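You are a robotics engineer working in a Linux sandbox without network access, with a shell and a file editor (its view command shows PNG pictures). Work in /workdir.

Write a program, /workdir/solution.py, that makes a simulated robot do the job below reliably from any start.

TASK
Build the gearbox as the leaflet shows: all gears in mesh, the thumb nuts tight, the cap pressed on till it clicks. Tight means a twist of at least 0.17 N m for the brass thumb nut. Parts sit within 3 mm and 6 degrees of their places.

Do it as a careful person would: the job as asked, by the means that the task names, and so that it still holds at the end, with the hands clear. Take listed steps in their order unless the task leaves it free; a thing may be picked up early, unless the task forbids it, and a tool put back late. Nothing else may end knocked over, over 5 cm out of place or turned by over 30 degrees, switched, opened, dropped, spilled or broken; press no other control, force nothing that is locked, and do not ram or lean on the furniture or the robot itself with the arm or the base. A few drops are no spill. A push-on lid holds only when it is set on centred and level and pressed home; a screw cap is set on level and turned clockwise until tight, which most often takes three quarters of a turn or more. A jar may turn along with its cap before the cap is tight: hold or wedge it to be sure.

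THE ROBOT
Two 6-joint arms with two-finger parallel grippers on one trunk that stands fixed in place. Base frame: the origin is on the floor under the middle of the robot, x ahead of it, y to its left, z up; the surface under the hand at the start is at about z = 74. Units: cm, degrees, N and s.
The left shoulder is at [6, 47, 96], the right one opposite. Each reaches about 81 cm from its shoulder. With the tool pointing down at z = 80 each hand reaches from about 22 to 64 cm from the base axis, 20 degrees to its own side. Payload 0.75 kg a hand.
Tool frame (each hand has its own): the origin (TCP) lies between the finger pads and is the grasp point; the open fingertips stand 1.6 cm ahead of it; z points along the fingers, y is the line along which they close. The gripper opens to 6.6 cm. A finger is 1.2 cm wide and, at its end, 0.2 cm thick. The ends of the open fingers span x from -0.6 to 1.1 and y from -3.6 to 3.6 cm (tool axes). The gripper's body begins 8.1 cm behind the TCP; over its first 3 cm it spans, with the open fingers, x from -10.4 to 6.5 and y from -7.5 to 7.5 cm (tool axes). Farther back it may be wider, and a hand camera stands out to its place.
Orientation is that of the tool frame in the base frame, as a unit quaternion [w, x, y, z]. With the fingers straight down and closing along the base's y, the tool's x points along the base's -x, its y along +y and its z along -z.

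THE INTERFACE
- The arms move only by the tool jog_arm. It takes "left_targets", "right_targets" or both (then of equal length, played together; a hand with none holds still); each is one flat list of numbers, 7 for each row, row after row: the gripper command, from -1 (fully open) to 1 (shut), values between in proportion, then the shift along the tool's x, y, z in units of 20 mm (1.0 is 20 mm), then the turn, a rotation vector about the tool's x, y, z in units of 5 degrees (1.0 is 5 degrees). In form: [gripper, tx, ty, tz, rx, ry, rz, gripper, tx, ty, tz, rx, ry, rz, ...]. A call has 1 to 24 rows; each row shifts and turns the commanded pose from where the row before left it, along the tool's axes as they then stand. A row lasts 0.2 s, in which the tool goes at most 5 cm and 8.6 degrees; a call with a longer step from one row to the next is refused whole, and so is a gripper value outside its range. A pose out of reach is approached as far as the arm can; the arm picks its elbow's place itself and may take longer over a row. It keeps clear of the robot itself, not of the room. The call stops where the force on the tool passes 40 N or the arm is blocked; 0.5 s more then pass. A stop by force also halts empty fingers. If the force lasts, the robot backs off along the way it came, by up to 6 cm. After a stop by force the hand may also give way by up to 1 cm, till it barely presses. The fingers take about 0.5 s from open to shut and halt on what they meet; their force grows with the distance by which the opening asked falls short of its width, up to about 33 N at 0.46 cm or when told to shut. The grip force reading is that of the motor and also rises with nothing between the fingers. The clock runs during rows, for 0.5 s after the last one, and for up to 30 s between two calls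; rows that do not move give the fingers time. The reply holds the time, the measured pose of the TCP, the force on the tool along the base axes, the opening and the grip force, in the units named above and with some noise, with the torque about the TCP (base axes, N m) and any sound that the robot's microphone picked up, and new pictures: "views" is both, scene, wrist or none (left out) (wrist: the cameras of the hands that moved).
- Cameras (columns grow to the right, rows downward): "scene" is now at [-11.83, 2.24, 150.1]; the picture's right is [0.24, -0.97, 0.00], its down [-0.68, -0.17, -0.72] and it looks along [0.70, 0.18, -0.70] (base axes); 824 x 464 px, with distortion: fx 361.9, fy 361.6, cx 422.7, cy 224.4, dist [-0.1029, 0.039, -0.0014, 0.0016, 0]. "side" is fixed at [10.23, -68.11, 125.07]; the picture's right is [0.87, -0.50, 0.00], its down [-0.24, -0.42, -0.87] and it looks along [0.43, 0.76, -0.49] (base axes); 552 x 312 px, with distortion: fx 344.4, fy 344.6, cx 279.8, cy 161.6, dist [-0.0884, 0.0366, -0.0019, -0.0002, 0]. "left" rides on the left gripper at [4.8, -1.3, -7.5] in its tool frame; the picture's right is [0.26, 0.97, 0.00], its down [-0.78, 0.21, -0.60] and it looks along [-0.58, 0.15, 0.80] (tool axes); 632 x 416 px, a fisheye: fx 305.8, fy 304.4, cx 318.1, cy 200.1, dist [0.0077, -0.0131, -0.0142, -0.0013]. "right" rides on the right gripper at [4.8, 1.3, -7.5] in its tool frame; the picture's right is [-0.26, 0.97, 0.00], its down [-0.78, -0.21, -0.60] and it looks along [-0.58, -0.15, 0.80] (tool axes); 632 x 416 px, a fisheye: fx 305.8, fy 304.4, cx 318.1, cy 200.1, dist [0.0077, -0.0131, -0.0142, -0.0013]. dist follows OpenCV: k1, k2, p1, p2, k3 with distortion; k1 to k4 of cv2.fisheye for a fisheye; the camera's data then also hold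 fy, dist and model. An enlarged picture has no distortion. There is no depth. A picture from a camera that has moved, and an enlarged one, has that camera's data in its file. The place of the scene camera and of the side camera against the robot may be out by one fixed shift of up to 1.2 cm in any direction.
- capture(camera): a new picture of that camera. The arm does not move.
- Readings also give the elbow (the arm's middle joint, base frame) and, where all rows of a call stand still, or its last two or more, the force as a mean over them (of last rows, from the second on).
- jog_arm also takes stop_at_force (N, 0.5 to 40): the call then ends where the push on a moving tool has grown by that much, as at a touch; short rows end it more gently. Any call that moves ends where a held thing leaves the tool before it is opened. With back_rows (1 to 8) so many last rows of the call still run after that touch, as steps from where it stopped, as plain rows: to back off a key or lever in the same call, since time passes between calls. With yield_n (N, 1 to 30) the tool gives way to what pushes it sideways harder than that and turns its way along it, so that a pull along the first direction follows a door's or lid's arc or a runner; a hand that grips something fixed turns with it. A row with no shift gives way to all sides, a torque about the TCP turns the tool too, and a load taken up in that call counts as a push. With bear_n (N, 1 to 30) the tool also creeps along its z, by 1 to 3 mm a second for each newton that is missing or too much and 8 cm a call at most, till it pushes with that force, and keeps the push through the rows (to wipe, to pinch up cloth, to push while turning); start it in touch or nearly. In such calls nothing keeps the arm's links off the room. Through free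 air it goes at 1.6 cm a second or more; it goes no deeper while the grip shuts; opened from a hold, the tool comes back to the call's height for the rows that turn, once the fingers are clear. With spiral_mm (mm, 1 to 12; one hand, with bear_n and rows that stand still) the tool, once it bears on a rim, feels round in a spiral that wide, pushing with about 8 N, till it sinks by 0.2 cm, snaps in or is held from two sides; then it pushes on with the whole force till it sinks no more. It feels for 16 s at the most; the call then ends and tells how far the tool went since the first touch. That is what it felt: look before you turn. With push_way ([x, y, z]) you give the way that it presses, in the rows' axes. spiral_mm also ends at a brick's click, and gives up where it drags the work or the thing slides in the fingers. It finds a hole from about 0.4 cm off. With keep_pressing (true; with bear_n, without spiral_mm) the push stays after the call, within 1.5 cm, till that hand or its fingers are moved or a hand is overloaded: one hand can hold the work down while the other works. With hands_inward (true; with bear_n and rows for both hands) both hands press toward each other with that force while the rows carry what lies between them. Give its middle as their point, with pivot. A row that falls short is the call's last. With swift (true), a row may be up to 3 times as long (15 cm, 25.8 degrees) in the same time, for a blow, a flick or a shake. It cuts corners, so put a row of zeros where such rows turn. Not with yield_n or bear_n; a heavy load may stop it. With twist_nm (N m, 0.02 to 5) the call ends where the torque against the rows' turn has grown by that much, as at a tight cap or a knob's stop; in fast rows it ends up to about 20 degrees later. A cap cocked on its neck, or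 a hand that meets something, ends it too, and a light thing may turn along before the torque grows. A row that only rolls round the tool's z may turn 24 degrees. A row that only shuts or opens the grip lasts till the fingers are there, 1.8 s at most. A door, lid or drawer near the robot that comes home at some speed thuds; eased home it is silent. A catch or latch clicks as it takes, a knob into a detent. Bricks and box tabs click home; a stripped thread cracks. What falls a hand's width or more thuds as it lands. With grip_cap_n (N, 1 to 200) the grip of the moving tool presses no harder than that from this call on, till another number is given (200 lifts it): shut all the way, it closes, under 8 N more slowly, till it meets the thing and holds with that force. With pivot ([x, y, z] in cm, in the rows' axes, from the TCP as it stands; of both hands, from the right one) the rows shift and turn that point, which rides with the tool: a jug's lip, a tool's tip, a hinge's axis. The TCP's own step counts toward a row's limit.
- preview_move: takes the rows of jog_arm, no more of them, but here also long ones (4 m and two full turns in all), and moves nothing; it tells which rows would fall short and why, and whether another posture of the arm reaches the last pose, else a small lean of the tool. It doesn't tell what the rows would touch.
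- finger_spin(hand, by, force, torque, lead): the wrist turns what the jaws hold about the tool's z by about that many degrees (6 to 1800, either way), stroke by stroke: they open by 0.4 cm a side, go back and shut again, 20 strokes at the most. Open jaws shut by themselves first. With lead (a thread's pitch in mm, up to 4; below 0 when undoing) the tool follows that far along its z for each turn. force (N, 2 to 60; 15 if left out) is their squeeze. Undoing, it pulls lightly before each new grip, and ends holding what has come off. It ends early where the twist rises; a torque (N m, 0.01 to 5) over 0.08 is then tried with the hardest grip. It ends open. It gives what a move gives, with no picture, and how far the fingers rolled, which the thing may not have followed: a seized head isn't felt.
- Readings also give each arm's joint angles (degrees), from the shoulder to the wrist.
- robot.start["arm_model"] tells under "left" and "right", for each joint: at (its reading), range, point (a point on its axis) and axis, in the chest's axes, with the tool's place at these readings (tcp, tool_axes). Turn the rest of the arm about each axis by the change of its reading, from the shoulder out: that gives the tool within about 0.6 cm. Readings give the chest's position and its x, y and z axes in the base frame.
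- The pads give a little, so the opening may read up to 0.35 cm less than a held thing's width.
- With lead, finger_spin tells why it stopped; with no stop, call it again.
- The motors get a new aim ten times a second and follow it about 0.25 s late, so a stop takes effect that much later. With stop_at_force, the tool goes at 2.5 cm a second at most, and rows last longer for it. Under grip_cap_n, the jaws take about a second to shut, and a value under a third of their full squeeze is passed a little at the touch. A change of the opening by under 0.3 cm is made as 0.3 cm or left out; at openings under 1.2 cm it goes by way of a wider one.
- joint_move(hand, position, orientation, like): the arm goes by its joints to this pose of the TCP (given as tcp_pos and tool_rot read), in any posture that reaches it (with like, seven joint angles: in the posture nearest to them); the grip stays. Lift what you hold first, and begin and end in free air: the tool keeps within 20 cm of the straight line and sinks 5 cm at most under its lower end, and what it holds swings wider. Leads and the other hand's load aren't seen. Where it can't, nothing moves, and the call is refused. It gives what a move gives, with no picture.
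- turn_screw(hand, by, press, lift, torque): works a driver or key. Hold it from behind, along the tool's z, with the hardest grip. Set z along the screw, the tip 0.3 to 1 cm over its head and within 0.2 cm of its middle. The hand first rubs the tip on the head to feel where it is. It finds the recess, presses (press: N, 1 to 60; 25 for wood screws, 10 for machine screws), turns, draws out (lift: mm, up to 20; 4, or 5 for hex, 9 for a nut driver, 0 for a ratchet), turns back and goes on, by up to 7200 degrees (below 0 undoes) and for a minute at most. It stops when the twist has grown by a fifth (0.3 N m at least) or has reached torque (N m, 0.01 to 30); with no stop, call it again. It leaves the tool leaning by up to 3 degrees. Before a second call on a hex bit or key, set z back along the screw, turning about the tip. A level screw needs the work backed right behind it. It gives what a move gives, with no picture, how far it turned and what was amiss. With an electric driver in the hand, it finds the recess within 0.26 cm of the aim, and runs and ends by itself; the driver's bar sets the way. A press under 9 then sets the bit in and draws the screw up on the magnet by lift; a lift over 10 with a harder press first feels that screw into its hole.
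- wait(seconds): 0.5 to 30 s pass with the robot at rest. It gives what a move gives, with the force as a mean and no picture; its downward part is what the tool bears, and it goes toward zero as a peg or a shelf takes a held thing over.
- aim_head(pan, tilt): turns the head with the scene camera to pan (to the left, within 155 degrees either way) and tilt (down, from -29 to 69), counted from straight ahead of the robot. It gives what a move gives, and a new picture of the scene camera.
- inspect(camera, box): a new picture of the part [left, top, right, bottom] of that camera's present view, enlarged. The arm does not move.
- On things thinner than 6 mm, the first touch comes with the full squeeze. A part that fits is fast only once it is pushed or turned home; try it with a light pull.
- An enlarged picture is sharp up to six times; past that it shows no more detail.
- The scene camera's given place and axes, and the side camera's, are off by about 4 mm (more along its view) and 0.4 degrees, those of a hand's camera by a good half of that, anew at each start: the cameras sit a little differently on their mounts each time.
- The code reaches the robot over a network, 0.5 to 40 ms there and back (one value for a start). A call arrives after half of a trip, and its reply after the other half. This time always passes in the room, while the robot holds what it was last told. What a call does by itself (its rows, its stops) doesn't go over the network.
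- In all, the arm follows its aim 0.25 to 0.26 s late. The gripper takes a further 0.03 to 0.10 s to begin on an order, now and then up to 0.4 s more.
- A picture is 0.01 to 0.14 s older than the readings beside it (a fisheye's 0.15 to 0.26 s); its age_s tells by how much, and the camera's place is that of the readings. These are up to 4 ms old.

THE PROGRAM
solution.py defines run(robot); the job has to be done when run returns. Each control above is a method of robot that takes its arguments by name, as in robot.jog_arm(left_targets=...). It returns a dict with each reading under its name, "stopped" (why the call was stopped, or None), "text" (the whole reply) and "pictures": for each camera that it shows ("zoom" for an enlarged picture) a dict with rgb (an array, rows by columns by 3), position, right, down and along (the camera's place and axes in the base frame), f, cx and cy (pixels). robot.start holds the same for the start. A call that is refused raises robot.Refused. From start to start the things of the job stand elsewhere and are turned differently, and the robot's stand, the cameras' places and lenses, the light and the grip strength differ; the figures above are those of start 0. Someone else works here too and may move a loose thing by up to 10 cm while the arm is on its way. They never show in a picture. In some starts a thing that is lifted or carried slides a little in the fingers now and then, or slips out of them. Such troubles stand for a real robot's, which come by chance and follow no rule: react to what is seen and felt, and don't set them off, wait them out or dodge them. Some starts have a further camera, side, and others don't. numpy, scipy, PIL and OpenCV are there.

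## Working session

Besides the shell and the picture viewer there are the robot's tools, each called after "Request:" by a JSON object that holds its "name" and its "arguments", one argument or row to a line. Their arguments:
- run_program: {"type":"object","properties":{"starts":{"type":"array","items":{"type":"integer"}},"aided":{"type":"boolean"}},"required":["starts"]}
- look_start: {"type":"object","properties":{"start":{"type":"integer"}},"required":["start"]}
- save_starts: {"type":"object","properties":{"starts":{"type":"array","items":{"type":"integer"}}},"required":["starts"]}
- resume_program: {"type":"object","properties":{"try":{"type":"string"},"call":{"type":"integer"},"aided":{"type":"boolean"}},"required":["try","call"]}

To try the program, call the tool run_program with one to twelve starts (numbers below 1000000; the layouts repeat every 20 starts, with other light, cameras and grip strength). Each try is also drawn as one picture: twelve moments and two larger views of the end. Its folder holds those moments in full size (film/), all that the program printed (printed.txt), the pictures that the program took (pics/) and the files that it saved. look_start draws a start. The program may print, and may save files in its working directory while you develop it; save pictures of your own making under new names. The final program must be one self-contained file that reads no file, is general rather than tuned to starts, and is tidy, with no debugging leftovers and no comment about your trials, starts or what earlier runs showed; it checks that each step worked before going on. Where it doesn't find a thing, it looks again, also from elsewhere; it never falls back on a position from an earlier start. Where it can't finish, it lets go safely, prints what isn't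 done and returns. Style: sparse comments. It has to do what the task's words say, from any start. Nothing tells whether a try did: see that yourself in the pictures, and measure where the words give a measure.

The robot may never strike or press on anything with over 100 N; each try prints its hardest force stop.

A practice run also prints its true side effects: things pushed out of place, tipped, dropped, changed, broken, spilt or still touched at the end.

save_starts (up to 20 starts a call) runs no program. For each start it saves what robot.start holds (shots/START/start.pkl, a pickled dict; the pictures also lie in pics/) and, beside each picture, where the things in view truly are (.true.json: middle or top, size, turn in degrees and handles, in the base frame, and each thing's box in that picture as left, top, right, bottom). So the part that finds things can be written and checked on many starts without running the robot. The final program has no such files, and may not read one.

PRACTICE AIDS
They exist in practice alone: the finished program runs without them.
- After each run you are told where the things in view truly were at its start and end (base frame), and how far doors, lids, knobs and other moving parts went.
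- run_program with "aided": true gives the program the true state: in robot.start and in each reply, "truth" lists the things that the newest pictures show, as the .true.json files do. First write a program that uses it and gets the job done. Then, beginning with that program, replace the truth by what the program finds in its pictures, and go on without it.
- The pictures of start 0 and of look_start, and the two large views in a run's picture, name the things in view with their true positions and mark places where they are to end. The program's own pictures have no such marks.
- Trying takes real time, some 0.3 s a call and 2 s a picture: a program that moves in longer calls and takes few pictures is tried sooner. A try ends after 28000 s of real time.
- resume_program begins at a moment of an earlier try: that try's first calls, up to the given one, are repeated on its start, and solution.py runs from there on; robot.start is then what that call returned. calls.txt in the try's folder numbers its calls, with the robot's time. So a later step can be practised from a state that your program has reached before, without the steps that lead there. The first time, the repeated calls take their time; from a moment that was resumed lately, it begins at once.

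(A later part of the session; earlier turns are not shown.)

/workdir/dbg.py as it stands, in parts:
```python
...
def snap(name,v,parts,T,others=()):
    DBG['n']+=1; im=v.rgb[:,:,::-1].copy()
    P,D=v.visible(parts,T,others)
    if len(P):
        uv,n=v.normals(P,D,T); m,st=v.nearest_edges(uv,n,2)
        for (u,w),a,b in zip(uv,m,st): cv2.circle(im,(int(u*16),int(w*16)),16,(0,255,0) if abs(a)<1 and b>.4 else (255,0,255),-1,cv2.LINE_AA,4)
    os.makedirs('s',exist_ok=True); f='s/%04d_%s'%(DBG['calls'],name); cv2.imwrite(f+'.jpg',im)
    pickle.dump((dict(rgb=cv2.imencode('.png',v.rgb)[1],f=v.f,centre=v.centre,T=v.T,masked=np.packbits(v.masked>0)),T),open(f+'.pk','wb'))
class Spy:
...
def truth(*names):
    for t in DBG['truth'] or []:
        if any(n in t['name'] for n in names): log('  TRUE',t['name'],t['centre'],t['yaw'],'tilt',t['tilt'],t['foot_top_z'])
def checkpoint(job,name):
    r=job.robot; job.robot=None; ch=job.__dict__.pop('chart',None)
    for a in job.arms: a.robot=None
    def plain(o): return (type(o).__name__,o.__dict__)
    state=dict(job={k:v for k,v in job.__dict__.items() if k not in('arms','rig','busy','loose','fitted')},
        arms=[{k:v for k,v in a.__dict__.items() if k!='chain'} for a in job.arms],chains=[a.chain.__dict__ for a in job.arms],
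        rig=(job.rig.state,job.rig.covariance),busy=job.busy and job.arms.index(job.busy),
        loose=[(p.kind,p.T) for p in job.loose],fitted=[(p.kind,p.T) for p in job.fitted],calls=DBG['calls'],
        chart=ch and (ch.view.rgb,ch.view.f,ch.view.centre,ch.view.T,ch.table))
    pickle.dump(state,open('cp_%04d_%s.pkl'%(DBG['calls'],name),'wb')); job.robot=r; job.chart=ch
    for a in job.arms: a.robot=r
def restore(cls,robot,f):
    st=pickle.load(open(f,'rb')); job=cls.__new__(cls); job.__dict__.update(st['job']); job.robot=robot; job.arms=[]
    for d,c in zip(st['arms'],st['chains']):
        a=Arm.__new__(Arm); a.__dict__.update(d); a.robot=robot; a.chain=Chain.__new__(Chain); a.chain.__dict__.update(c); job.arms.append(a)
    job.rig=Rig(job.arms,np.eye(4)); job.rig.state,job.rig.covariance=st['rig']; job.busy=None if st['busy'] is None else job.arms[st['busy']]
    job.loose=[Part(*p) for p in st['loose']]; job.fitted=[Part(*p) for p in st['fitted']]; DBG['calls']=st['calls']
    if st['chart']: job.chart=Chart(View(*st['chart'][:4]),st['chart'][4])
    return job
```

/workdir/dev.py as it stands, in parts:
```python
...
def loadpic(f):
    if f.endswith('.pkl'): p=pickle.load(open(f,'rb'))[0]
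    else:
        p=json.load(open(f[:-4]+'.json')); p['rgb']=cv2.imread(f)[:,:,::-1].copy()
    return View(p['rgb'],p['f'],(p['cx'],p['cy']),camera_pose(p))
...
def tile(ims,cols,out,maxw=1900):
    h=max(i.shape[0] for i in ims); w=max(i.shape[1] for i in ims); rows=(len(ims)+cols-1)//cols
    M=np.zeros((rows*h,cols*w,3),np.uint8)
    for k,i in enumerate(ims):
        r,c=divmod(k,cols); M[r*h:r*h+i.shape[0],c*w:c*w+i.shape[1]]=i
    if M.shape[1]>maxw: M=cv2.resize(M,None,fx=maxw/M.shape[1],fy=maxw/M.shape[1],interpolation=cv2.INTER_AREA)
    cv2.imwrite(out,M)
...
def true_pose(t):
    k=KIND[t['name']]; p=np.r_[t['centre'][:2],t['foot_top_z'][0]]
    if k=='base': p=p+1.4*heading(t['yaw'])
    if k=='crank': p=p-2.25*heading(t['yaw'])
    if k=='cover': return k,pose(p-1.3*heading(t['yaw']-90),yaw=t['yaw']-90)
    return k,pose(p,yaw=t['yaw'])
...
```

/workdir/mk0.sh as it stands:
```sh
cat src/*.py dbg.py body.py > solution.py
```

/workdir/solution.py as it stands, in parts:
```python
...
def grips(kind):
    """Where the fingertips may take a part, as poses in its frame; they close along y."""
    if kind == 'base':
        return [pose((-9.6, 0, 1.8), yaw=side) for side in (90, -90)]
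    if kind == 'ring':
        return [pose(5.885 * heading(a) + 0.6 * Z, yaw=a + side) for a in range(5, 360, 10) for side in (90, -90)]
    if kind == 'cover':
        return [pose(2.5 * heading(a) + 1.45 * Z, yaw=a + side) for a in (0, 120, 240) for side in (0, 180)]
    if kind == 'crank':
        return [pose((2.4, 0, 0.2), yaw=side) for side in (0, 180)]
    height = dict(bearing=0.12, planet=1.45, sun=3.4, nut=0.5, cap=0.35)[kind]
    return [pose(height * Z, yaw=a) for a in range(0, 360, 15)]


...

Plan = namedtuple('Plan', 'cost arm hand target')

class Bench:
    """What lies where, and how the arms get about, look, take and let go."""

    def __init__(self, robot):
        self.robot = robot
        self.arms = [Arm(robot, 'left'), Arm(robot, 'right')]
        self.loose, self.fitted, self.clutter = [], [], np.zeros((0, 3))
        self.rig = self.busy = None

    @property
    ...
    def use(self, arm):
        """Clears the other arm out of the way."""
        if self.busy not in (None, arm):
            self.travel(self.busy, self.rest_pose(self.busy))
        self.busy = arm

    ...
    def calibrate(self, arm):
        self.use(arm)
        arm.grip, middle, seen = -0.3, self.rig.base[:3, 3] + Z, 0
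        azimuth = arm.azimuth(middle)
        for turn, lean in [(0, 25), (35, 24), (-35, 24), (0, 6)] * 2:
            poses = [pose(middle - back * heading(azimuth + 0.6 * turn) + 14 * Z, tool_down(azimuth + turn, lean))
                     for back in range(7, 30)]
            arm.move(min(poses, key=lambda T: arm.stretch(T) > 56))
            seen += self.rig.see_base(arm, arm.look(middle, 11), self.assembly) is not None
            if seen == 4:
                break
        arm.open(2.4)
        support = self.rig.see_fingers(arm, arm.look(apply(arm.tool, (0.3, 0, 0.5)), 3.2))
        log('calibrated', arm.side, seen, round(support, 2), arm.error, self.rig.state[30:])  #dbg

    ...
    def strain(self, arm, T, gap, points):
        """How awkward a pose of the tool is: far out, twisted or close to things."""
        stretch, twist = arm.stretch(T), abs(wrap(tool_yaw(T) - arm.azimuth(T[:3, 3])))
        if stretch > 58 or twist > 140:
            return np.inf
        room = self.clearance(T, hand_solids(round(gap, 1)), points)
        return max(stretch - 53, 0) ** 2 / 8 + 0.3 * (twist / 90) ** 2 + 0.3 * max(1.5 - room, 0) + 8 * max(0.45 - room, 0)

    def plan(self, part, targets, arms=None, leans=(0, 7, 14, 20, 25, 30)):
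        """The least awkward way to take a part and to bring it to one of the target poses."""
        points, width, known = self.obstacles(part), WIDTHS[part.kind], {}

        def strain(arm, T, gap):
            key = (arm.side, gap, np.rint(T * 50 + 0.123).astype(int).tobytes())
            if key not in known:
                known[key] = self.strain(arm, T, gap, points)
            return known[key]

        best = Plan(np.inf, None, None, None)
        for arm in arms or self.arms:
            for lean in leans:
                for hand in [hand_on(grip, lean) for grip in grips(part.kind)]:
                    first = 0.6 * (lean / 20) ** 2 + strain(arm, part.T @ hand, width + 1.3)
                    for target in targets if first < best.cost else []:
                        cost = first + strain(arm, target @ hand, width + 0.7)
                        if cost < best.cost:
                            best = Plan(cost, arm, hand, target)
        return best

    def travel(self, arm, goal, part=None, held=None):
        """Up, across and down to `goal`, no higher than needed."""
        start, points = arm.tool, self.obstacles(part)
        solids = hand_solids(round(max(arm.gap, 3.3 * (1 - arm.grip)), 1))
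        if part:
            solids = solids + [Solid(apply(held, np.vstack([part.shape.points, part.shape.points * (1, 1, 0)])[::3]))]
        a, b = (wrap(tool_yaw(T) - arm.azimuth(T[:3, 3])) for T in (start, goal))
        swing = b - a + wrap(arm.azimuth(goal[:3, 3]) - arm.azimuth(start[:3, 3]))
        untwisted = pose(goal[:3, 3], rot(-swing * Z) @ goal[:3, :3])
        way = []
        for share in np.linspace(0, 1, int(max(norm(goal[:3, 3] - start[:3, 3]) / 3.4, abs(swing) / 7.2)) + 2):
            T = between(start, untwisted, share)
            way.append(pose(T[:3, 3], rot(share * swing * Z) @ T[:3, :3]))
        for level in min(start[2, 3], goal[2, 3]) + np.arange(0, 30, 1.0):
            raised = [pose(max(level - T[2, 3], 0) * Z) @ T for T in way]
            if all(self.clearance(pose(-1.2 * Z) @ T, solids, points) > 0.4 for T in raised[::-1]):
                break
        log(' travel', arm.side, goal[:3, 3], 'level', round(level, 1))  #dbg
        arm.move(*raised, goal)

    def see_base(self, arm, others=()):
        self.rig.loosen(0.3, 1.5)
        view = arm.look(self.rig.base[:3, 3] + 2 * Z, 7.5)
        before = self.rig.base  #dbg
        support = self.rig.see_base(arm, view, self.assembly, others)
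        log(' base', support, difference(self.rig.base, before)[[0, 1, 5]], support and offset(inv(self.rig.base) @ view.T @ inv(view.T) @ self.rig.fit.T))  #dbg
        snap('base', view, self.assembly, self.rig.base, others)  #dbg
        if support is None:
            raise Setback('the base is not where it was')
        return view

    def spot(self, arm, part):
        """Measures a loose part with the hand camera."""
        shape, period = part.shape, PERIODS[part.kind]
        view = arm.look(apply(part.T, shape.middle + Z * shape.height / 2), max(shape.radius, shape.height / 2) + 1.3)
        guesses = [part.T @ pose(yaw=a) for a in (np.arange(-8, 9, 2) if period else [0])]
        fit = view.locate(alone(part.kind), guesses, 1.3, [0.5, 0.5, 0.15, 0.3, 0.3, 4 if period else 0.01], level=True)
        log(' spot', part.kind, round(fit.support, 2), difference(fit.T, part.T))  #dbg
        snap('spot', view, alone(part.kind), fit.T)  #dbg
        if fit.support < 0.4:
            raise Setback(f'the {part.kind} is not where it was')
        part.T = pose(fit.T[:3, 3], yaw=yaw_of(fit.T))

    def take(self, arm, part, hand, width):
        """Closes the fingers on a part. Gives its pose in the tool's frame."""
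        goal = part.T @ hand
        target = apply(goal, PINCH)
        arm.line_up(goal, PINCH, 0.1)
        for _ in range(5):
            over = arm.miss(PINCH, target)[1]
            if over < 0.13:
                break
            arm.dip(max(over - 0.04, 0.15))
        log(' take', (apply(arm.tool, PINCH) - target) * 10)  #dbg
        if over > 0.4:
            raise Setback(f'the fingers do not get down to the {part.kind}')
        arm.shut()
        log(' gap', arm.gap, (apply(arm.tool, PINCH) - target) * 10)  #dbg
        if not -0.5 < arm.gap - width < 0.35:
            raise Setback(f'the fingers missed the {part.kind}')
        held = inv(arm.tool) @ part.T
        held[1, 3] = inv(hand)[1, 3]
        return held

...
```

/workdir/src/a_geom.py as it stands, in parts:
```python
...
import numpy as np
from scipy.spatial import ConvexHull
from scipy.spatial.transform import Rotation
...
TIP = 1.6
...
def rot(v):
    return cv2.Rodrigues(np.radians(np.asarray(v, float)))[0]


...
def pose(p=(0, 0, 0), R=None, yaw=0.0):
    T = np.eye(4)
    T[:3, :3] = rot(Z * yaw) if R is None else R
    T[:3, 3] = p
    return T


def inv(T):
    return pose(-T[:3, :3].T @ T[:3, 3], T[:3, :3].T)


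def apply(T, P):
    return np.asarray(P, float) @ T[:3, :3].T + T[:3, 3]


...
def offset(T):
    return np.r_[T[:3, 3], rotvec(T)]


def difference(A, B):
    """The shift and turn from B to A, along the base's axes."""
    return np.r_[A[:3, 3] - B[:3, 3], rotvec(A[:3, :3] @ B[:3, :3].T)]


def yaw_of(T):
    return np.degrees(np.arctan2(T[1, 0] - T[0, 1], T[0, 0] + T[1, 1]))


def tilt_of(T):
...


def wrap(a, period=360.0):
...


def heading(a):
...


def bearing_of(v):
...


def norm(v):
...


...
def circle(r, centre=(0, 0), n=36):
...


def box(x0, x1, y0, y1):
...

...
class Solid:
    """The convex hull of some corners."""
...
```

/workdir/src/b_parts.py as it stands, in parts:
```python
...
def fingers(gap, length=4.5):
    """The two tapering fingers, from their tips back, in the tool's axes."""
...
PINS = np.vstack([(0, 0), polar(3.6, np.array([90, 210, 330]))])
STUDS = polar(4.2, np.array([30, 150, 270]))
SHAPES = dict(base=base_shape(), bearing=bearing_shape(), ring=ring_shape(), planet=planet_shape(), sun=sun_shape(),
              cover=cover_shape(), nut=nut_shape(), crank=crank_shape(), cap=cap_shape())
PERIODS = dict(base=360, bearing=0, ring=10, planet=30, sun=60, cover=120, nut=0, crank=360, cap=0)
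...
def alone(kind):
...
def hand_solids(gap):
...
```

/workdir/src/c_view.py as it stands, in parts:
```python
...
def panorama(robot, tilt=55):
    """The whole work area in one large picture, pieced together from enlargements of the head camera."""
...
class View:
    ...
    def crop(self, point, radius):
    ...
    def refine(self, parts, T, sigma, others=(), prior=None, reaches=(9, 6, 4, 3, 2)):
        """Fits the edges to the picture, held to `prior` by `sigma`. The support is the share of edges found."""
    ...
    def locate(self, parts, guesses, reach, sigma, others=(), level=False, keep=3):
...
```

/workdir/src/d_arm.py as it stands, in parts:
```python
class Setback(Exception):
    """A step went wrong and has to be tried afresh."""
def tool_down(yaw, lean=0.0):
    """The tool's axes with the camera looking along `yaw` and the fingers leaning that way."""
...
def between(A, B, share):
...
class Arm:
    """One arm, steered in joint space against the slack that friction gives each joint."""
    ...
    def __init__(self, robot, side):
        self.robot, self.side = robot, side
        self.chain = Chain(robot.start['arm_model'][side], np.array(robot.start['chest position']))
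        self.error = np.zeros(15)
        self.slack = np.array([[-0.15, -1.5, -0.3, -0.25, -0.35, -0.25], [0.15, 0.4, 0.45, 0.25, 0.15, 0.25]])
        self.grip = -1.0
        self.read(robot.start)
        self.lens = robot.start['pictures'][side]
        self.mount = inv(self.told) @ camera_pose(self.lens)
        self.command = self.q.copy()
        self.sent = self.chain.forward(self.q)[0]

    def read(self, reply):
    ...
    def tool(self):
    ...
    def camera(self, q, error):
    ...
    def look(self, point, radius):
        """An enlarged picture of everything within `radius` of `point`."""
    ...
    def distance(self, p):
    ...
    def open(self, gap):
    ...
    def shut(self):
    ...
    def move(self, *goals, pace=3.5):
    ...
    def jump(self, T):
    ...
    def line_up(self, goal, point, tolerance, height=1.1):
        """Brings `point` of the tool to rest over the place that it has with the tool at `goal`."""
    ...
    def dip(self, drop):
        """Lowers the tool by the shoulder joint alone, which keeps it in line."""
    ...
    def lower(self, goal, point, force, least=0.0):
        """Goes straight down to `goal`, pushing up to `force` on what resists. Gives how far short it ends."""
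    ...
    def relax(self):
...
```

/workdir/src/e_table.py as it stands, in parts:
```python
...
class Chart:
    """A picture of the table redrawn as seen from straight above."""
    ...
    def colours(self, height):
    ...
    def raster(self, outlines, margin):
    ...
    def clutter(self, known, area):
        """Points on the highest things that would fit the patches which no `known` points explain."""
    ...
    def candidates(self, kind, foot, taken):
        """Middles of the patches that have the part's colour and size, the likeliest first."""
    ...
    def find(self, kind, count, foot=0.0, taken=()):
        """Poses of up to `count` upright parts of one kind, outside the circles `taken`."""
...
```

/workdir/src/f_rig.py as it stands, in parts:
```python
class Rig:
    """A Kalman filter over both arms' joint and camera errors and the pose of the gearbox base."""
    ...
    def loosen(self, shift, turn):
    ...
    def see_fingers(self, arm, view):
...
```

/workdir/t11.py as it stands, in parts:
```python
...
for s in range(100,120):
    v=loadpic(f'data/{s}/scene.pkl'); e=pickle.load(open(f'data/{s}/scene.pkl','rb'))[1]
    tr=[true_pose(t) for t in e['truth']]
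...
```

```bash
cd /workdir; cp src/g_bench.py v/g_bench_old.py; cat > src/g_bench.py <<'EOF'


COUNTS = dict(ring=1, cover=1, sun=1, crank=1, planet=3, bearing=4, cap=1, nut=3)
WIDTHS = dict(bearing=2.2, ring=1.43, planet=2.2, sun=1.9, cover=1.58, nut=2.35, crank=1.48, cap=2.0)
PINCH = np.array([0.3, 0, TIP])
PEDESTAL = 1.2
LEANS = (0, 7, 14, 20, 25, 30)
PLATFORM = np.array([(x, y, z + 4 * (abs(y) > 38)) for y in np.arange(-60, 60, 1.5)
                     for x, z in ((17.6, 79), (17.6, 81), (17.6, 83.4), (15.6, 83.4), (13, 83.4), (10, 83.4))])
Plan = namedtuple('Plan', 'cost arm hand target')


def grips(kind):
    """Where the fingertips may take a part, as poses in its frame; they close along y."""
    if kind == 'ring':
        return [pose(5.885 * heading(a) + 0.45 * Z, yaw=a + side) for a in range(5, 360, 10) for side in (90, -90)]
    if kind == 'cover':
        return [pose(2.5 * heading(a) + 1.3 * Z, yaw=a + side) for a in (0, 120, 240) for side in (0, 180)]
    if kind == 'crank':
        return [pose((2.4, 0, 0.12), yaw=side) for side in (0, 180)]
    height = dict(bearing=0.05, planet=1.35, sun=3.4, nut=0.3, cap=0.25)[kind]
    return [pose(height * Z, yaw=a) for a in range(0, 360, 15)]


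def hand_on(grip, lean):
    return grip @ pose(0.4 * abs(np.sin(np.radians(lean))) * Z, tool_down(0, lean)) @ pose(-PINCH)


def tool_yaw(T):
    return bearing_of(T[:3, 1]) - 90


def turns(T, period):
    return [T @ pose(yaw=a) for a in range(0, 360, period or 15)]


def effort(distance):
    """Roughly how awkward it is to work that far from a shoulder."""
    return (np.maximum(distance - 52, 0) / 8) ** 2 + np.maximum(distance - 63, 0) ** 2 / 2


def outside(outline, points):
    """How far points lie outside the convex hull of an outline, seen from above."""
    sides = ConvexHull(outline[:, :2]).equations
    return (points[:, :2] @ sides[:, :2].T + sides[:, 2]).max(1)


class Part:
    """A part and its pose: on the table while loose, on the base once fitted."""

    def __init__(self, kind, T):
        self.kind, self.T, self.shape = kind, T, SHAPES[kind]

    @property
    def place(self):
        return self.T[:3, 3]

    @property
    def points(self):
        return apply(self.T, self.shape.points[::3])


class Bench:
    """What lies where, and how the arms get about, look, take and let go."""

    def __init__(self, robot):
        self.robot = robot
        self.arms = [Arm(robot, 'left'), Arm(robot, 'right')]
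        self.loose, self.fitted, self.clutter = [], [], np.zeros((0, 3))
        self.rig = self.busy = self.strip = self.load = None

    @property
    def table(self):
        return self.rig.base[2, 3]

    @property
    def assembly(self):
        return alone('base') + [(part.shape, part.T) for part in self.fitted]

    def assembly_points(self):
        return np.vstack([apply(self.rig.base @ T, shape.points[::2]) for shape, T in self.assembly])

    def surroundings(self, skip=None):
        return np.vstack([PLATFORM, self.clutter] + [part.points for part in self.loose if part is not skip])

    def obstacles(self, skip=None):
        return np.vstack([self.assembly_points(), self.surroundings(skip)])

    def rest_pose(self, arm):
        return pose((20, np.sign(arm.chain.shoulder[1]) * 40, 105), tool_down(0))

    def use(self, arm):
        """Clears the other arm out of the way."""
        if self.busy not in (None, arm):
            self.travel(self.busy, self.rest_pose(self.busy))
        self.busy = arm

    def start(self):
        for arm in self.arms:
            arm.jump(self.rest_pose(arm))
        view = panorama(self.robot)
        base = Chart(view, 74).find('base', 1)[0]
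        self.rig = Rig(self.arms, base)
        for arm in self.arms:
            self.calibrate(arm)
        self.head = self.rig.base @ inv(base) @ view.T
        self.survey(view)

    def calibrate(self, arm):
        self.use(arm)
        arm.grip, middle, seen = -0.3, self.rig.base[:3, 3] + Z, 0
        azimuth = arm.azimuth(middle)
        for turn, lean in [(0, 25), (35, 24), (-35, 24), (0, 6)] * 2:
            poses = [pose(middle - back * heading(azimuth + 0.6 * turn) + 14 * Z, tool_down(azimuth + turn, lean))
                     for back in range(7, 30)]
            arm.move(min(poses, key=lambda T: arm.stretch(T) > 56))
            seen += self.rig.see_base(arm, arm.look(middle, 11), self.assembly) is not None
            if seen == 4:
                break
        arm.open(2.4)
        support = self.rig.see_fingers(arm, arm.look(apply(arm.tool, (0.3, 0, 0.5)), 3.2))
        log('calibrated', arm.side, seen, round(support, 2), arm.error, self.rig.state[30:])  #dbg

    def survey(self, view=None):
        """Finds all that lies loose on the table."""
        if view is None:
            self.use(None)
            view = panorama(self.robot)
        view.T = self.head
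        chart, self.loose = Chart(view, self.table), []
        taken = [(self.rig.base[:3, 3], 7.5)]
        for kind, count in COUNTS.items():
            count -= sum(part.kind == kind for part in self.fitted)
            for T in chart.find(kind, count, PEDESTAL * (kind == 'bearing'), taken) if count else []:
                self.loose.append(Part(kind, T))
                taken.append((T[:3, 3], min(SHAPES[kind].radius, 2) + 0.5))
        known = [self.assembly_points()] + [part.points for part in self.loose]
        if self.strip is None:
            spots = [part.place for part in self.loose if part.kind == 'bearing']
            self.strip = np.vstack([np.c_[circle(2.3, p, 8), np.full(8, self.table)] for p in spots])
            self.top = chart.raster([np.vstack(known)], 0)
        area = chart.raster([np.vstack([chart.cells[self.top] + (0, y) for y in (0, 22)])], 1)
        self.clutter = chart.clutter(known + [self.strip], area)
        self.chart = chart
        log('survey', [(p.kind, p.place[:2].round(1).tolist()) for p in self.loose])  #dbg

    def clearance(self, T, solids, points):
        near = points[np.abs(points[:, :2] - T[:2, 3]).max(1) < 20]
        P = apply(inv(T), near[near[:, 2] > min(apply(T, s.corners)[:, 2].min() for s in solids) - 0.05])
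        return min(solid.distance(P).min() for solid in solids) if len(P) else 9.0

    def strain(self, arm, T, gap, points):
        """How awkward a pose of the tool is: far out, twisted or close to things."""
        stretch, twist = arm.stretch(T), abs(wrap(tool_yaw(T) - arm.azimuth(T[:3, 3])))
        if stretch > 58 or twist > 140:
            return np.inf
        room = self.clearance(T, hand_solids(round(gap, 1)), points)
        return max(stretch - 53, 0) ** 2 / 8 + 0.3 * (twist / 90) ** 2 + 0.3 * max(1.5 - room, 0) + 8 * max(0.45 - room, 0)

    def plan(self, part, targets, leans=LEANS):
        """The least awkward way to take a part and to bring it to one of the target poses."""
        points, width, known = self.obstacles(part), WIDTHS[part.kind], {}

        def strain(arm, T, gap):
            key = (arm.side, gap, np.rint(T * 50 + 0.123).astype(int).tobytes())
            if key not in known:
                known[key] = self.strain(arm, T, gap, points)
            return known[key]

        best = Plan(np.inf, None, None, None)
        for arm in self.arms:
            for lean in leans:
                for hand in [hand_on(grip, lean) for grip in grips(part.kind)]:
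                    first = 0.6 * (lean / 20) ** 2 + strain(arm, part.T @ hand, width + 1.3)
                    for target in targets if first < best.cost else []:
                        cost = first + strain(arm, target @ hand, width + 0.7)
                        if cost < best.cost:
                            best = Plan(cost, arm, hand, target)
        return best

    def travel(self, arm, goal):
        """Up, across and down to `goal`, no higher than needed."""
        start, points = arm.tool, self.obstacles(self.load)
        solids = hand_solids(round(max(arm.gap, 3.3 * (1 - arm.grip)), 1))
        if self.load:
            edges = self.load.shape.points
            solids = solids + [Solid(apply(arm.held, np.vstack([edges, edges * (1, 1, 0)])[::3]))]
        a, b = (wrap(tool_yaw(T) - arm.azimuth(T[:3, 3])) for T in (start, goal))
        swing = b - a + wrap(arm.azimuth(goal[:3, 3]) - arm.azimuth(start[:3, 3]))
        untwisted = pose(goal[:3, 3], rot(-swing * Z) @ goal[:3, :3])
        way = []
        for share in np.linspace(0, 1, int(max(norm(goal[:3, 3] - start[:3, 3]) / 3.4, abs(swing) / 7.2)) + 2):
            T = between(start, untwisted, share)
            way.append(pose(T[:3, 3], rot(share * swing * Z) @ T[:3, :3]))
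        for level in min(start[2, 3], goal[2, 3]) + np.arange(0, 30, 1.0):
            raised = [pose(max(level - T[2, 3], 0) * Z) @ T for T in way]
            if all(self.clearance(pose(-1.2 * Z) @ T, solids, points) > 0.4 for T in raised[::-1]):
                break
        log(' travel', arm.side, goal[:3, 3], 'level', round(level, 1))  #dbg
        arm.move(*raised, goal)

    def see_base(self, arm, others=()):
        self.rig.loosen(0.3, 1.5)
        view = arm.look(self.rig.base[:3, 3] + 2.5 * Z, 7.5)
        before = self.rig.base  #dbg
        support = self.rig.see_base(arm, view, self.assembly, others)
        log(' base', support, difference(self.rig.base, before)[[0, 1, 5]])  #dbg
        snap('base', view, self.assembly, self.rig.base, others)  #dbg
        if support is None:
            raise Setback('the base is not where it was')
        return view

    def spot(self, arm, part):
        """Measures a loose part with the hand camera."""
        shape, period = part.shape, PERIODS[part.kind]
        view = arm.look(apply(part.T, shape.middle + Z * shape.height / 2), max(shape.radius, shape.height / 2) + 1.3)
        guesses = [part.T @ pose(yaw=a) for a in (np.arange(-8, 9, 2) if period else [0])]
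        fit = view.locate(alone(part.kind), guesses, 1.3, [0.5, 0.5, 0.15, 0.3, 0.3, 4 if period else 0.01], level=True)
        log(' spot', part.kind, round(fit.support, 2), difference(fit.T, part.T))  #dbg
        snap('spot', view, alone(part.kind), fit.T)  #dbg
        if fit.support < 0.4:
            raise Setback(f'the {part.kind} is not where it was')
        part.T = pose(fit.T[:3, 3], yaw=yaw_of(fit.T))

    def take(self, arm, goal, width):
        """Brings the tool down to `goal` and closes the fingers on something that wide."""
        arm.line_up(goal, PINCH, 0.09)
        for _ in range(4):
            over = arm.over(goal, PINCH)
            if over < 0.18:
                break
            arm.dip(max(over, 0.3))
        over = arm.over(goal, PINCH)
        log(' take', (apply(arm.tool, PINCH) - apply(goal, PINCH)) * 10)  #dbg
        if over > 0.4:
            raise Setback('the fingers do not get down')
        arm.shut()
        log(' gap', arm.gap, (apply(arm.tool, PINCH) - apply(goal, PINCH)) * 10)  #dbg
        if not -0.5 < arm.gap - width < 0.35:
            raise Setback('the fingers missed')

    def pick(self, part, plan):
        arm, width = plan.arm, WIDTHS[part.kind]
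        log('PICK', part.kind, part.place, 'cost', plan.cost, arm.side, 'lean', tilt_of(-plan.hand), 'stretch', arm.stretch(part.T @ plan.hand), arm.stretch(plan.target @ plan.hand))  #dbg
        self.use(arm)
        arm.grip = 1 - (width + 1.3) / 3.3
        self.travel(arm, pose(4.5 * Z) @ part.T @ plan.hand)
        self.spot(arm, part)
        self.take(arm, part.T @ plan.hand, width)
        arm.held = inv(arm.tool) @ part.T
        arm.held[1, 3] = inv(plan.hand)[1, 3]
        self.load = part
        arm.move(pose(2.5 * Z) @ arm.tool, pace=1.5)

    def in_hand(self, arm):
        """Measures how the load sits in the fingers."""
        kind, shape = self.load.kind, self.load.shape
        view = arm.look(apply(arm.tool @ arm.held, shape.middle + Z * shape.height / 2), max(shape.radius, shape.height / 2) + 0.8)
        swings = [(0, a, 0) for a in (-8, -4, 0, 4, 8)] + [(a, 0, 0) for a in (-6, -3, 3, 6)]
        guesses = [arm.tool @ pose(PINCH, rot(swing)) @ pose(-PINCH) @ arm.held for swing in swings]
        fit = view.locate(alone(kind), guesses, 0.6, [0.2, 0.2, 0.15, 3, 3, 4 if PERIODS[kind] else 0.01], keep=4)
        log(' hand', kind, round(fit.support, 2), arm.gap, difference(inv(arm.tool) @ fit.T, arm.held))  #dbg
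        snap('hand', view, alone(kind), fit.T)  #dbg
        if fit.support < 0.35:
            raise Setback(f'the {kind} has slipped')
        arm.held = inv(arm.tool) @ fit.T

    def release(self, arm):
        arm.relax()
        arm.open(arm.gap + 1.0)
        self.load = None
        arm.move(pose(1.2 * Z) @ arm.tool, pose(4.5 * Z) @ arm.tool, pace=1.5)

    def put_down(self, arm, T):
        part = self.load
        self.travel(arm, pose(2 * Z) @ T @ inv(arm.held))
        self.in_hand(arm)
        arm.lower(pose(-0.1 * Z) @ T @ inv(arm.held), arm.held[:3, 3], 3)
        rest = arm.tool @ arm.held
        part.T = pose(np.r_[rest[:2, 3], self.table], yaw=yaw_of(rest))
        self.release(arm)

    def free_spots(self, part, goal, keep_off=()):
        """Bare places for a part from which it is easily brought to `goal`, the best first."""
        bare = cv2.distanceTransform(np.uint8(self.chart.bare), cv2.DIST_L2, 5) * Chart.CELL
        inland = cv2.dilate(np.uint8(self.top), np.ones((13, 13), np.uint8)) > 0
        chosen = ((bare > part.shape.radius + 0.5) & inland)[::4, ::4]
        spots = self.chart.cells[::4, ::4][chosen]
        things = np.vstack([self.obstacles(part), self.strip])
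        room = cKDTree(things[:, :2]).query(spots)[0]
        for outline in keep_off:
            room = np.minimum(room, outside(outline, spots))
        room -= part.shape.radius
        upright = 8 * (part.kind == 'nut')
        there = np.min([effort(np.maximum(arm.distance(spots), arm.distance(part.place))) for arm in self.arms], 0)
        onward = np.min([effort(np.maximum(arm.distance(spots), arm.distance(goal)) + upright) for arm in self.arms], 0)
        cost = there + onward + np.maximum(4.5 - room, 0) ** 2 / 5 + np.maximum(28 - spots[:, 0], 0) / 4
        cost += np.linalg.norm(spots - part.place[:2], axis=1) / 40
        best = []
        for k in np.argsort(cost):
            if room[k] > 1.2 and len(best) < 5 and all(norm(spots[k] - other[:2]) > 3 for other, _ in best):
                best.append((np.r_[spots[k], self.table], cost[k]))
        return best

    def relay(self, part, goal, keep_off=()):
        """Sets a part down where it is out of the way and in easy reach."""
        options = []
        for spot, cost in self.free_spots(part, goal, keep_off):
            plan = self.plan(part, [pose(spot, yaw=yaw_of(part.T) + a) @ pose(-part.shape.middle) for a in range(0, 360, 15)])
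            options.append((cost + plan.cost, plan))
        cost, plan = min(options, key=lambda option: option[0], default=(np.inf, None))
        if cost == np.inf:
            raise Setback(f'there is no place for the {part.kind}')
        log('RELAY', part.kind, plan.target[:2, 3], cost)  #dbg
        self.pick(part, plan)
        self.put_down(plan.arm, plan.target)
EOF
cat > src/h_job.py <<'EOF'


Fitting = namedtuple('Fitting', 'seat entry force press_gap press_height')
FITTINGS = dict(bearing=Fitting(1.33, 1.42, 9, 1.25, 0.7), ring=Fitting(1.2, 2.5, 5, 0.0, 1.19),
                planet=Fitting(1.3, 1.15, 6, 1.2, 2.3), sun=Fitting(1.3, 1.2, 6, 0.0, 7.2),
                cover=Fitting(2.37, 3.05, 6, 2.6, 2.2), nut=Fitting(4.57, 1.25, 3, 0, 0),
                crank=Fitting(6.7, 1.05, 6, 1.8, 0.95), cap=Fitting(7.7, 0.8, 6, 0.7, 1.3))
FOOTPRINT = [np.c_[box(*limits), np.zeros(4)] for limits in ((-7.1, 7.1, -7.1, 7.1), (-10.1, -7, -2, 2))]


class Job(Bench):
    """The steps of the leaflet."""

    def swept(self, station):
        return [np.vstack([apply(self.rig.base, outline), apply(station, outline)]) for outline in FOOTPRINT]

    def in_the_way(self, station):
        areas = self.swept(station)
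        return [part for part in self.loose if min(outside(area, part.points).min() for area in areas) < 1.2]

    def choose_station(self):
        """A place for the base where every stud can be reached from straight above."""
        base, fixed, options = self.rig.base, np.vstack([self.strip, self.clutter]), []
        for place in [base[:3, 3]] + [(x, y, self.table) for x in range(32, 46) for y in range(-20, 21)]:
            station = pose(place, base[:3, :3])
            studs = apply(station, np.c_[STUDS, np.zeros(3)])
            cost = 0.6 * effort(np.min([arm.distance(studs) for arm in self.arms], 0) + 8).sum()
            if cost > 30:
                continue
            far = [arm.distance(station[:3, 3]) for arm in self.arms]
            for part in self.loose:
                direct = min(effort(max(d, arm.distance(part.place))) for d, arm in zip(far, self.arms))
                cost += 0.6 * min(direct, 2.5 + effort(min(far))) * (part.kind != 'nut')
            cost += 10 * max(1.2 - min(outside(area, fixed).min() for area in self.swept(station)), 0)
            cost += sum(0.6 + 0.5 * part.shape.radius for part in self.in_the_way(station))
            shift = norm(station[:3, 3] - base[:3, 3])
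            options.append((cost + 0.03 * shift + 2.0 * (shift > 0), station))
        log('station', [(round(c, 1), T[:2, 3].round(1).tolist()) for c, T in sorted(options, key=lambda option: option[0])[:3]])  #dbg
        return min(options, key=lambda option: option[0])[1]

    def drag(self, station):
        """Tows the base by the post that leads the way, or part of the way by its tab."""
        base, near, others = self.rig.base, self.obstacles(), self.surroundings()
        way = station[:3, 3] - base[:3, 3]
        handles = [(pose(np.r_[p, 2.2], yaw=a), 1.29, 1.0) for p in STUDS for a in range(0, 360, 15)]
        handles += [(pose((-9.6, 0, 1.8), yaw=a), 0.85, min(1, 4 / norm(way))) for a in (90, -90)]
        options = []
        for grip, width, share in handles:
            lever = base[:3, :3] @ grip[:3, 3]
            skew = abs(np.cross(lever, way)[2]) / norm(way) / 4 + (lever @ way < 0)
            for arm in self.arms:
                for lean in LEANS + (35, 40):
                    hand = hand_on(grip, lean)
                    cost = skew + 0.4 * (lean / 20) ** 2 + self.strain(arm, base @ hand, width + 1.3, near)
                    if cost < 30:
                        cost += self.strain(arm, pose(share * way) @ base @ hand, width + 1.0, others)
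                        options.append((cost, arm, hand, width, share))
        cost, arm, hand, width, share = min(options, key=lambda option: option[0])
        log('DRAG', cost, arm.side, 'lean', tilt_of(-hand), 'width', width, way)  #dbg
        self.use(arm)
        arm.grip = 1 - (width + 1.3) / 3.3
        self.travel(arm, pose(5.5 * Z) @ base @ hand)
        self.see_base(arm)
        self.take(arm, self.rig.base @ hand, width)
        held, goal = inv(arm.tool) @ self.rig.base, pose(share * way) @ arm.tool
        self.rig.loosen(0.5, 5)
        arm.move(goal, pace=1.0)
        for _ in range(2):
            arm.shift((apply(goal, PINCH) - apply(arm.tool, PINCH)) * (1, 1, 0), 2)
        self.rig.state[30:32] = (arm.tool @ held)[:2, 3]
        self.release(arm)
        self.see_base(arm)

    def place_base(self):
        for _ in range(12):
            station = self.choose_station()
            if norm(station[:3, 3] - self.rig.base[:3, 3]) < 0.1:
                return
            blockers = self.in_the_way(station)
            for part in sorted(blockers, key=lambda part: -part.shape.height):
                self.relay(part, station[:3, 3], self.swept(station))
            if blockers:
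                self.survey()
            else:
                self.drag(station)
        raise Setback('the base does not get within reach')

    def of_kind(self, kind):
        return [part for part in self.fitted if part.kind == kind]

    def seats(self, kind):
        """The poses on the base that the next part of this kind may take."""
        places, yaw, period = [(0, 0)], 0, PERIODS[kind]
        if kind == 'bearing':
            places = PINS
        elif kind == 'planet':
            places, yaw = PINS[1:], 15 - 3 * yaw_of(self.of_kind('ring')[0].T)
        elif kind == 'sun':
            phases = [15 - yaw_of(planet.T) for planet in self.of_kind('planet')]
            yaw, period = phases[0] + np.mean([wrap(phase - phases[0], 30) for phase in phases]), 30
        elif kind == 'cover':
            yaw = 30
        elif kind == 'nut':
            places = STUDS
        elif kind in ('crank', 'cap'):
            sun = self.of_kind('sun')[0].T
            places, yaw, period = [apply(sun, 6.5 * Z)[:2]], yaw_of(sun), 60 if kind == 'crank' else 0
        vacant = [p for p in places if all(norm(part.place[:2] - p) > 1 for part in self.of_kind(kind))]
        return [T for p in vacant for T in turns(pose(np.r_[p, FITTINGS[kind].seat], yaw=yaw), period)]

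    def fetch(self, kind):
        """Picks up the next part of a kind and holds it over its seat. Gives that seat."""
        targets = [self.rig.base @ seat for seat in self.seats(kind)]
        parts = [part for part in self.loose if part.kind == kind]
        if not parts:
            raise Setback(f'no {kind} is to be seen')
        part = min(parts, key=lambda part: norm(part.place - self.rig.base[:3, 3]))
        for bound in (3.2, 6, 12, 0):
            plan = self.plan(part, targets, (0,) if kind == 'nut' else LEANS)
            if plan.cost < bound + 2 * (kind == 'nut'):
                break
            log('awkward', kind, plan.cost)  #dbg
            if not bound:
                raise Setback(f'the {kind} is out of reach')
            self.relay(part, min(targets, key=lambda T: norm(T[:3, 3] - part.place))[:3, 3])
        seat = inv(self.rig.base) @ plan.target
        self.pick(part, plan)
        clear = max(FITTINGS[kind].entry + 2.4, self.height() - seat[2, 3] + 1.5 if kind in ('ring', 'cover', 'crank') else 0)
        self.travel(plan.arm, pose(clear * Z) @ plan.target @ inv(plan.arm.held))
        return seat

    def height(self):
        return max(T[2, 3] + shape.height for shape, T in self.assembly)

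    def measure(self, view, part, extra=(), lifts=(0,)):
        """Fits a part that is on the base to the picture. Gives the share of its edges that were found."""
        base = self.rig.base
        others = [(shape, base @ T) for shape, T in self.assembly if T is not part.T] + list(extra)
        period = PERIODS[part.kind]
        guesses = [base @ pose(lift * Z) @ part.T @ pose(yaw=a) for lift in lifts
                   for a in (np.linspace(-1, 1, 5) * min(period / 3, 8) if period else [0])]
        sigma = [0.05, 0.05, 0.5 if len(lifts) > 1 else 0.03, 1.5, 1.5, 5 if period else 0.01]
        fit = max((view.refine(alone(part.kind), T, sigma, others) for T in guesses), key=lambda fit: fit.support)
        log(' measure', part.kind, fit.support, offset(inv(base @ part.T) @ fit.T))  #dbg
        snap('m' + part.kind, view, alone(part.kind), fit.T, others)  #dbg
        if fit.support > 0.35:
            part.T = inv(base) @ fit.T
        return fit.support

    def aim(self, arm, seat):
        """Looks at the load and the base. Gives the load's seat and the tool's pose for it."""
        kind = self.load.kind
        self.in_hand(arm)
        load = [(self.load.shape, arm.tool @ arm.held)]
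        view = self.see_base(arm, load)
        for mate in self.of_kind(dict(planet='ring', sun='planet', crank='sun', cap='sun').get(kind)):
            self.measure(view, mate, load)
        seat = min(self.seats(kind), key=lambda T: norm(difference(T, seat) * np.repeat([20, 1], 3)))
        return seat, self.rig.base @ seat @ inv(arm.held)

    def insert(self, arm, seat):
        """Lowers the load onto its seat, drawing back and aiming anew where it does not enter."""
        kind = self.load.kind
        fitting = FITTINGS[kind]
        for _ in range(5):
            above = arm.tool
            seat, goal = self.aim(arm, seat)
            foot = arm.held[:3, 3]
            arm.line_up(pose(fitting.entry * Z) @ goal, foot, 0.05)
            arm.dip(arm.over(goal, foot) - fitting.entry + 0.35)
            log(' dipped', (apply(arm.tool, foot) - apply(goal, foot)) * 10)  #dbg
            short = arm.lower(goal, foot, fitting.force)
            if short < dict(bearing=1.05, ring=0.6, cover=1.7).get(kind, fitting.entry - 0.45):
                return seat
            log(' NOT IN', short)  #dbg
            arm.relax()
            arm.move(pose((above[2, 3] - arm.tool[2, 3]) * Z) @ arm.tool, pace=1.0)
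        raise Setback(f'the {kind} does not go in')

    def press(self, arm, part, seat, force):
        """Presses a part home with the fingertips."""
        fitting, turned = FITTINGS[part.kind], pose(R=arm.tool[:3, :3])
        corner = np.array([0.3 + 0.5 * min(tilt_of(-turned) / 5, 1), 0, TIP])
        goal = pose(apply(self.rig.base @ seat, fitting.press_height * Z)) @ turned @ pose(-corner)
        lift = part.place[2] - seat[2, 3]
        arm.open(fitting.press_gap)
        arm.line_up(pose(lift * Z) @ goal, corner, 0.07)
        arm.dip(arm.over(goal, corner) - lift + 0.3)
        log(' on top', arm.gap, (apply(arm.tool, corner) - apply(goal, corner)) * 10)  #dbg
        arm.lower(pose(-0.25 * Z) @ goal, corner, force, 8)
        arm.relax()
        arm.move(pose(1.2 * Z) @ arm.tool, pose(4.5 * Z) @ arm.tool, pace=1.5)

    def check(self, arm, part, seat):
        """How far a part that has been let go stands above its seat."""
        self.fitted = [other for other in self.fitted if other is not part]
        view = self.see_base(arm, [(part.shape, self.rig.base @ part.T)])
        part.T = seat.copy()
        support = self.measure(view, part, lifts=np.arange(0, FITTINGS[part.kind].entry, 0.25))
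        truth(part.kind)  #dbg
        if support < 0.35:
            raise Setback(f'the {part.kind} is not on its seat')
        self.fitted.append(part)
        return part.place[2] - seat[2, 3]

    def fit(self, kind):
        seat = self.fetch(kind)
        arm, part = self.busy, self.load
        seat = self.insert(arm, seat)
        part.T = inv(self.rig.base) @ arm.tool @ arm.held
        self.loose.remove(part)
        self.release(arm)
        for force in (25, 35, 45, 0):
            if self.check(arm, part, seat) < 0.17:
                return
            if force:
                self.press(arm, part, seat, force)
        raise Setback(f'the {kind} does not go home')
EOF
sed -i 's/from scipy.spatial import ConvexHull/from scipy.spatial import ConvexHull, cKDTree/' src/a_geom.py
sed -i 's/        self.grip = -1.0/        self.grip, self.held = -1.0, None/' src/d_arm.py
python - <<'EOF'
s=open('/workdir/dbg.py').read()
s=s.replace("if any(n in t['name'] for n in names): log(","if any(n in t['name'] for n in names) and (33<t['centre'][0]<48 and abs(t['centre'][1])<20 or 'base' in names): log(")
s=s.replace("if k not in('arms','rig','busy','loose','fitted')}","if k not in('arms','rig','busy','loose','fitted','load')}")
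s=s.replace("job.robot=robot; job.arms=[]","job.robot=robot; job.arms=[]; job.load=None")
open('/workdir/dbg.py','w').write(s)
EOF
cat > body.py <<'EOF'
def run(robot):
    robot=Spy(robot); job=restore(Job,robot,'/workdir/runs/019_start105/cp_0043_start.pkl')
    try:
        job.place_base(); truth('base'); checkpoint(job,'dragged')
        for kind in ['bearing']*4+['ring']+['planet']*3+['sun','cover']:
            job.fit(kind); checkpoint(job,kind)
    except Setback as e: log('SETBACK',e)
EOF
sh mk0.sh; cat > t15.py <<'EOF'
exec(open('dev.py').read())
exec(open('dbg.py').read())
def log(*a): print(*a)
class FR:
    def __init__(s,st): s.start=st
for s in [int(a) for a in sys.argv[1:]] or range(100,120):
    v=loadpic(f'data/{s}/scene.pkl'); e=pickle.load(open(f'data/{s}/scene.pkl','rb'))[1]
    job=Job(FR(e['start'])); base=Chart(v,74).find('base',1)[0]; job.rig=Rig(job.arms,base); job.head=v.T
    _l=log; log=lambda *a:None; job.survey(v); t=time.time(); S=job.choose_station(); log=_l
    bl=job.in_the_way(S)
    studs=apply(S,np.c_[STUDS,np.zeros(3)])
    print(s,base[:2,3].round(0),round(yaw_of(base)),'->',S[:2,3],'studs',np.min([a.distance(studs) for a in job.arms],0).round(1),'room %.1f'%min(outside(a,np.vstack([job.strip,job.clutter])).min() for a in job.swept(S)),[(p.kind,[(q[:2].tolist(),round(c,1)) for q,c in job.free_spots(p,S[:3,3],job.swept(S))[:1]]) for p in bl],'%.1fs'%(time.time()-t))
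EOF
python t15.py 2>&1 | sed 's/np.float64//g'
```

```text
100 [52.  2.] -104 -> [32.  4.] studs [54.3 49.3 47.4] room 1.4 [('planet', [([42.0, 33.0], (1.0))]), ('nut', [([46.0, 18.0], (1.0))])] 0.9s
101 [53. -7.] -83 -> [32. -2.] studs [50.4 53.  49.6] room 2.6 [('crank', [([51.0, -21.0], (3.2))]), ('planet', [([51.0, -21.0], (0.6))]), ('planet', [([51.0, -21.0], (0.7))]), ('planet', [([51.0, -21.0], (0.9))])] 0.9s
102 [51.  3.] -90 -> [32.  5.] studs [53.6 47.5 47.3] room 1.7 [('crank', [([31.0, 22.0], (1.8))]), ('planet', [([31.0, 22.0], (0.2))]), ('planet', [([31.0, 22.0], (0.5))])] 0.9s
103 [53.  1.] -89 -> [32.  5.] studs [53.6 47.5 47.4] room 1.7 [('sun', [([36.0, 22.0], (0.5))]), ('crank', [([35.0, 23.0], (0.5))]), ('planet', [([37.0, 21.0], (0.2))]), ('cap', [([48.0, -12.0], (1.0))])] 0.9s
Traceback (most recent call last):
  File "/workdir/t15.py", line 8, in <module>
    job=Job(FR(e['start'])); base=Chart(v,74).find('base',1)[0]; job.rig=Rig(job.arms,base); job.head=v.T
                                  ~~~~~~~~~~~~~~~~~~~~~~~~~~^^^
IndexError: list index out of range
```

```bash
cd /workdir; cat > t16.py <<'EOF'
exec(open('dev.py').read())
for s in range(100,120):
    v=loadpic(f'data/{s}/scene.pkl'); e=pickle.load(open(f'data/{s}/scene.pkl','rb'))[1]
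    T0=[true_pose(t)[1] for t in e['truth'] if 'base' in t['name']][0]
    ch=Chart(v,74); out=[]
    for p,tint in ch.candidates('base',0,())[:7]:
        shape=SHAPES['base']
        guesses=[pose(p,yaw=a)@pose(-shape.middle) for a in np.arange(0,360,6)]
        view=v.crop(p+Z*3,shape.radius+5.5)
        fit=view.locate(alone('base'),guesses,2.2,[1,1,1,.3,.3,5],level=True)
        out.append('%.1f:%.2f+%.2f'%(norm(fit.T[:3,3]-T0[:3,3]),fit.support,.3*min(tint,.5)))
    print(s,out)
EOF
python t16.py
```

```text
100 ['0.8:0.77+0.15', '51.8:0.13+0.10', '43.6:0.12+0.08', '35.3:0.11+0.08', '35.3:0.11+0.08', '34.7:0.08+0.08', '34.8:0.08+0.08']
101 ['1.5:0.76+0.15', '58.5:0.16+0.13', '45.7:0.12+0.12', '37.4:0.12+0.11', '33.8:0.12+0.10', '33.9:0.12+0.10', '33.9:0.12+0.10']
102 ['0.8:0.78+0.15', '54.7:0.07+0.13', '49.1:0.13+0.13', '31.7:0.11+0.11', '35.2:0.12+0.11', '35.2:0.12+0.11', '35.4:0.12+0.11']
103 ['1.6:0.76+0.15', '40.4:0.12+0.12', '38.0:0.12+0.12', '43.1:0.19+0.04', '21.8:0.15+0.03', '24.2:0.17+0.02', '50.4:0.14+0.01']
104 ['25.6:0.17+0.04', '42.8:0.20+0.04']
105 ['0.1:0.77+0.15', '39.8:0.09+0.12', '30.5:0.10+0.11', '44.7:0.19+0.03', '46.1:0.11+0.02']
106 ['0.9:0.76+0.15', '59.9:0.15+0.14', '47.8:0.12+0.11', '32.8:0.11+0.11', '32.8:0.11+0.11', '32.8:0.11+0.11', '32.8:0.11+0.11']
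107 ['0.9:0.76+0.15', '43.9:0.16+0.12', '57.8:0.15+0.12', '36.2:0.13+0.10', '36.2:0.13+0.10', '35.8:0.13+0.10', '36.2:0.13+0.10']
108 ['24.9:0.17+0.04', '44.0:0.25+0.04']
109 ['0.8:0.78+0.15', '44.0:0.12+0.09', '54.9:0.06+0.09', '27.5:0.07+0.08', '27.5:0.07+0.08', '27.6:0.07+0.08', '27.6:0.06+0.08']
110 ['1.2:0.79+0.15', '50.2:0.14+0.12', '35.0:0.11+0.10', '35.0:0.11+0.10', '35.0:0.10+0.10', '35.0:0.11+0.10', '35.0:0.11+0.10']
111 ['1.5:0.77+0.15', '37.1:0.19+0.04', '29.3:0.17+0.03', '42.8:0.16+0.01']
112 ['0.7:0.79+0.15', '45.1:0.08+0.12', '58.3:0.15+0.12', '43.3:0.10+0.10', '34.7:0.11+0.10', '34.4:0.11+0.10', '34.6:0.11+0.10']
113 ['0.8:0.75+0.15', '46.5:0.13+0.12', '35.3:0.09+0.10', '35.3:0.09+0.10', '35.3:0.09+0.10', '35.2:0.09+0.10', '35.3:0.08+0.10']
114 ['0.9:0.76+0.15', '50.3:0.14+0.13', '39.9:0.14+0.12', '35.2:0.13+0.11', '21.7:0.18+0.03']
115 ['1.1:0.80+0.15', '56.7:0.14+0.14', '35.4:0.09+0.11', '41.7:0.11+0.11', '41.7:0.11+0.11', '41.7:0.11+0.11', '44.0:0.11+0.11']
116 ['52.7:0.13+0.11', '42.5:0.14+0.10', '35.8:0.09+0.10', '35.8:0.09+0.10', '36.1:0.09+0.10', '35.9:0.09+0.10', '36.1:0.09+0.10']
117 ['0.9:0.74+0.15', '58.6:0.15+0.13', '31.8:0.11+0.11', '44.3:0.11+0.10', '44.4:0.11+0.10', '44.3:0.11+0.10', '44.3:0.11+0.10']
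118 ['0.6:0.72+0.15', '53.3:0.13+0.12', '44.5:0.12+0.10', '36.6:0.11+0.10', '36.6:0.11+0.10', '37.3:0.09+0.10', '37.4:0.11+0.10']
119 ['43.3:0.19+0.04', '44.4:0.10+0.02', '66.6:0.18+0.01', '47.9:0.15+0.01', '25.3:0.16+0.01']
```

```bash
cd /workdir; cat > t16.py <<'EOF'
exec(open('dev.py').read())
ims=[]
for s in (104,108,116,119):
    v=loadpic(f'data/{s}/scene.pkl'); e=pickle.load(open(f'data/{s}/scene.pkl','rb'))[1]
    T0=[true_pose(t)[1] for t in e['truth'] if 'base' in t['name']][0]
    ch=Chart(v,74); c=((T0[:2,3]-ch.CORNER)/ch.CELL).astype(int)
    n=int((1.3*SHAPES['base'].radius+1)/ch.CELL); r=np.hypot(*np.indices((2*n+1,2*n+1))-n)/n; rim=(r>.75)&(r<1)
    print(s,T0[:2,3],SHAPES['base'].radius,cv2.filter2D(np.float32(ch.bare),-1,rim/rim.sum())[c[0],c[1]],ch.leaflet[c[0],c[1]])
    im=ch.colours(0)[:,:,::-1].copy(); im[~ch.bare]=im[~ch.bare]*.6+(80,0,80); im[ch.leaflet]//=2; ims.append(im[::-1,::-1].copy())
tile(ims,2,'v/a.png')
EOF
python t16.py
```

```text
104 [55.48 -2.8 ] 9.979203224182129 0.41870117 True
108 [57.69  1.01] 9.979203224182129 0.32373047 True
116 [53.55  0.9 ] 9.979203224182129 0.42016602 True
119 [55.5 -4. ] 9.979203224182129 0.4177246 True
```

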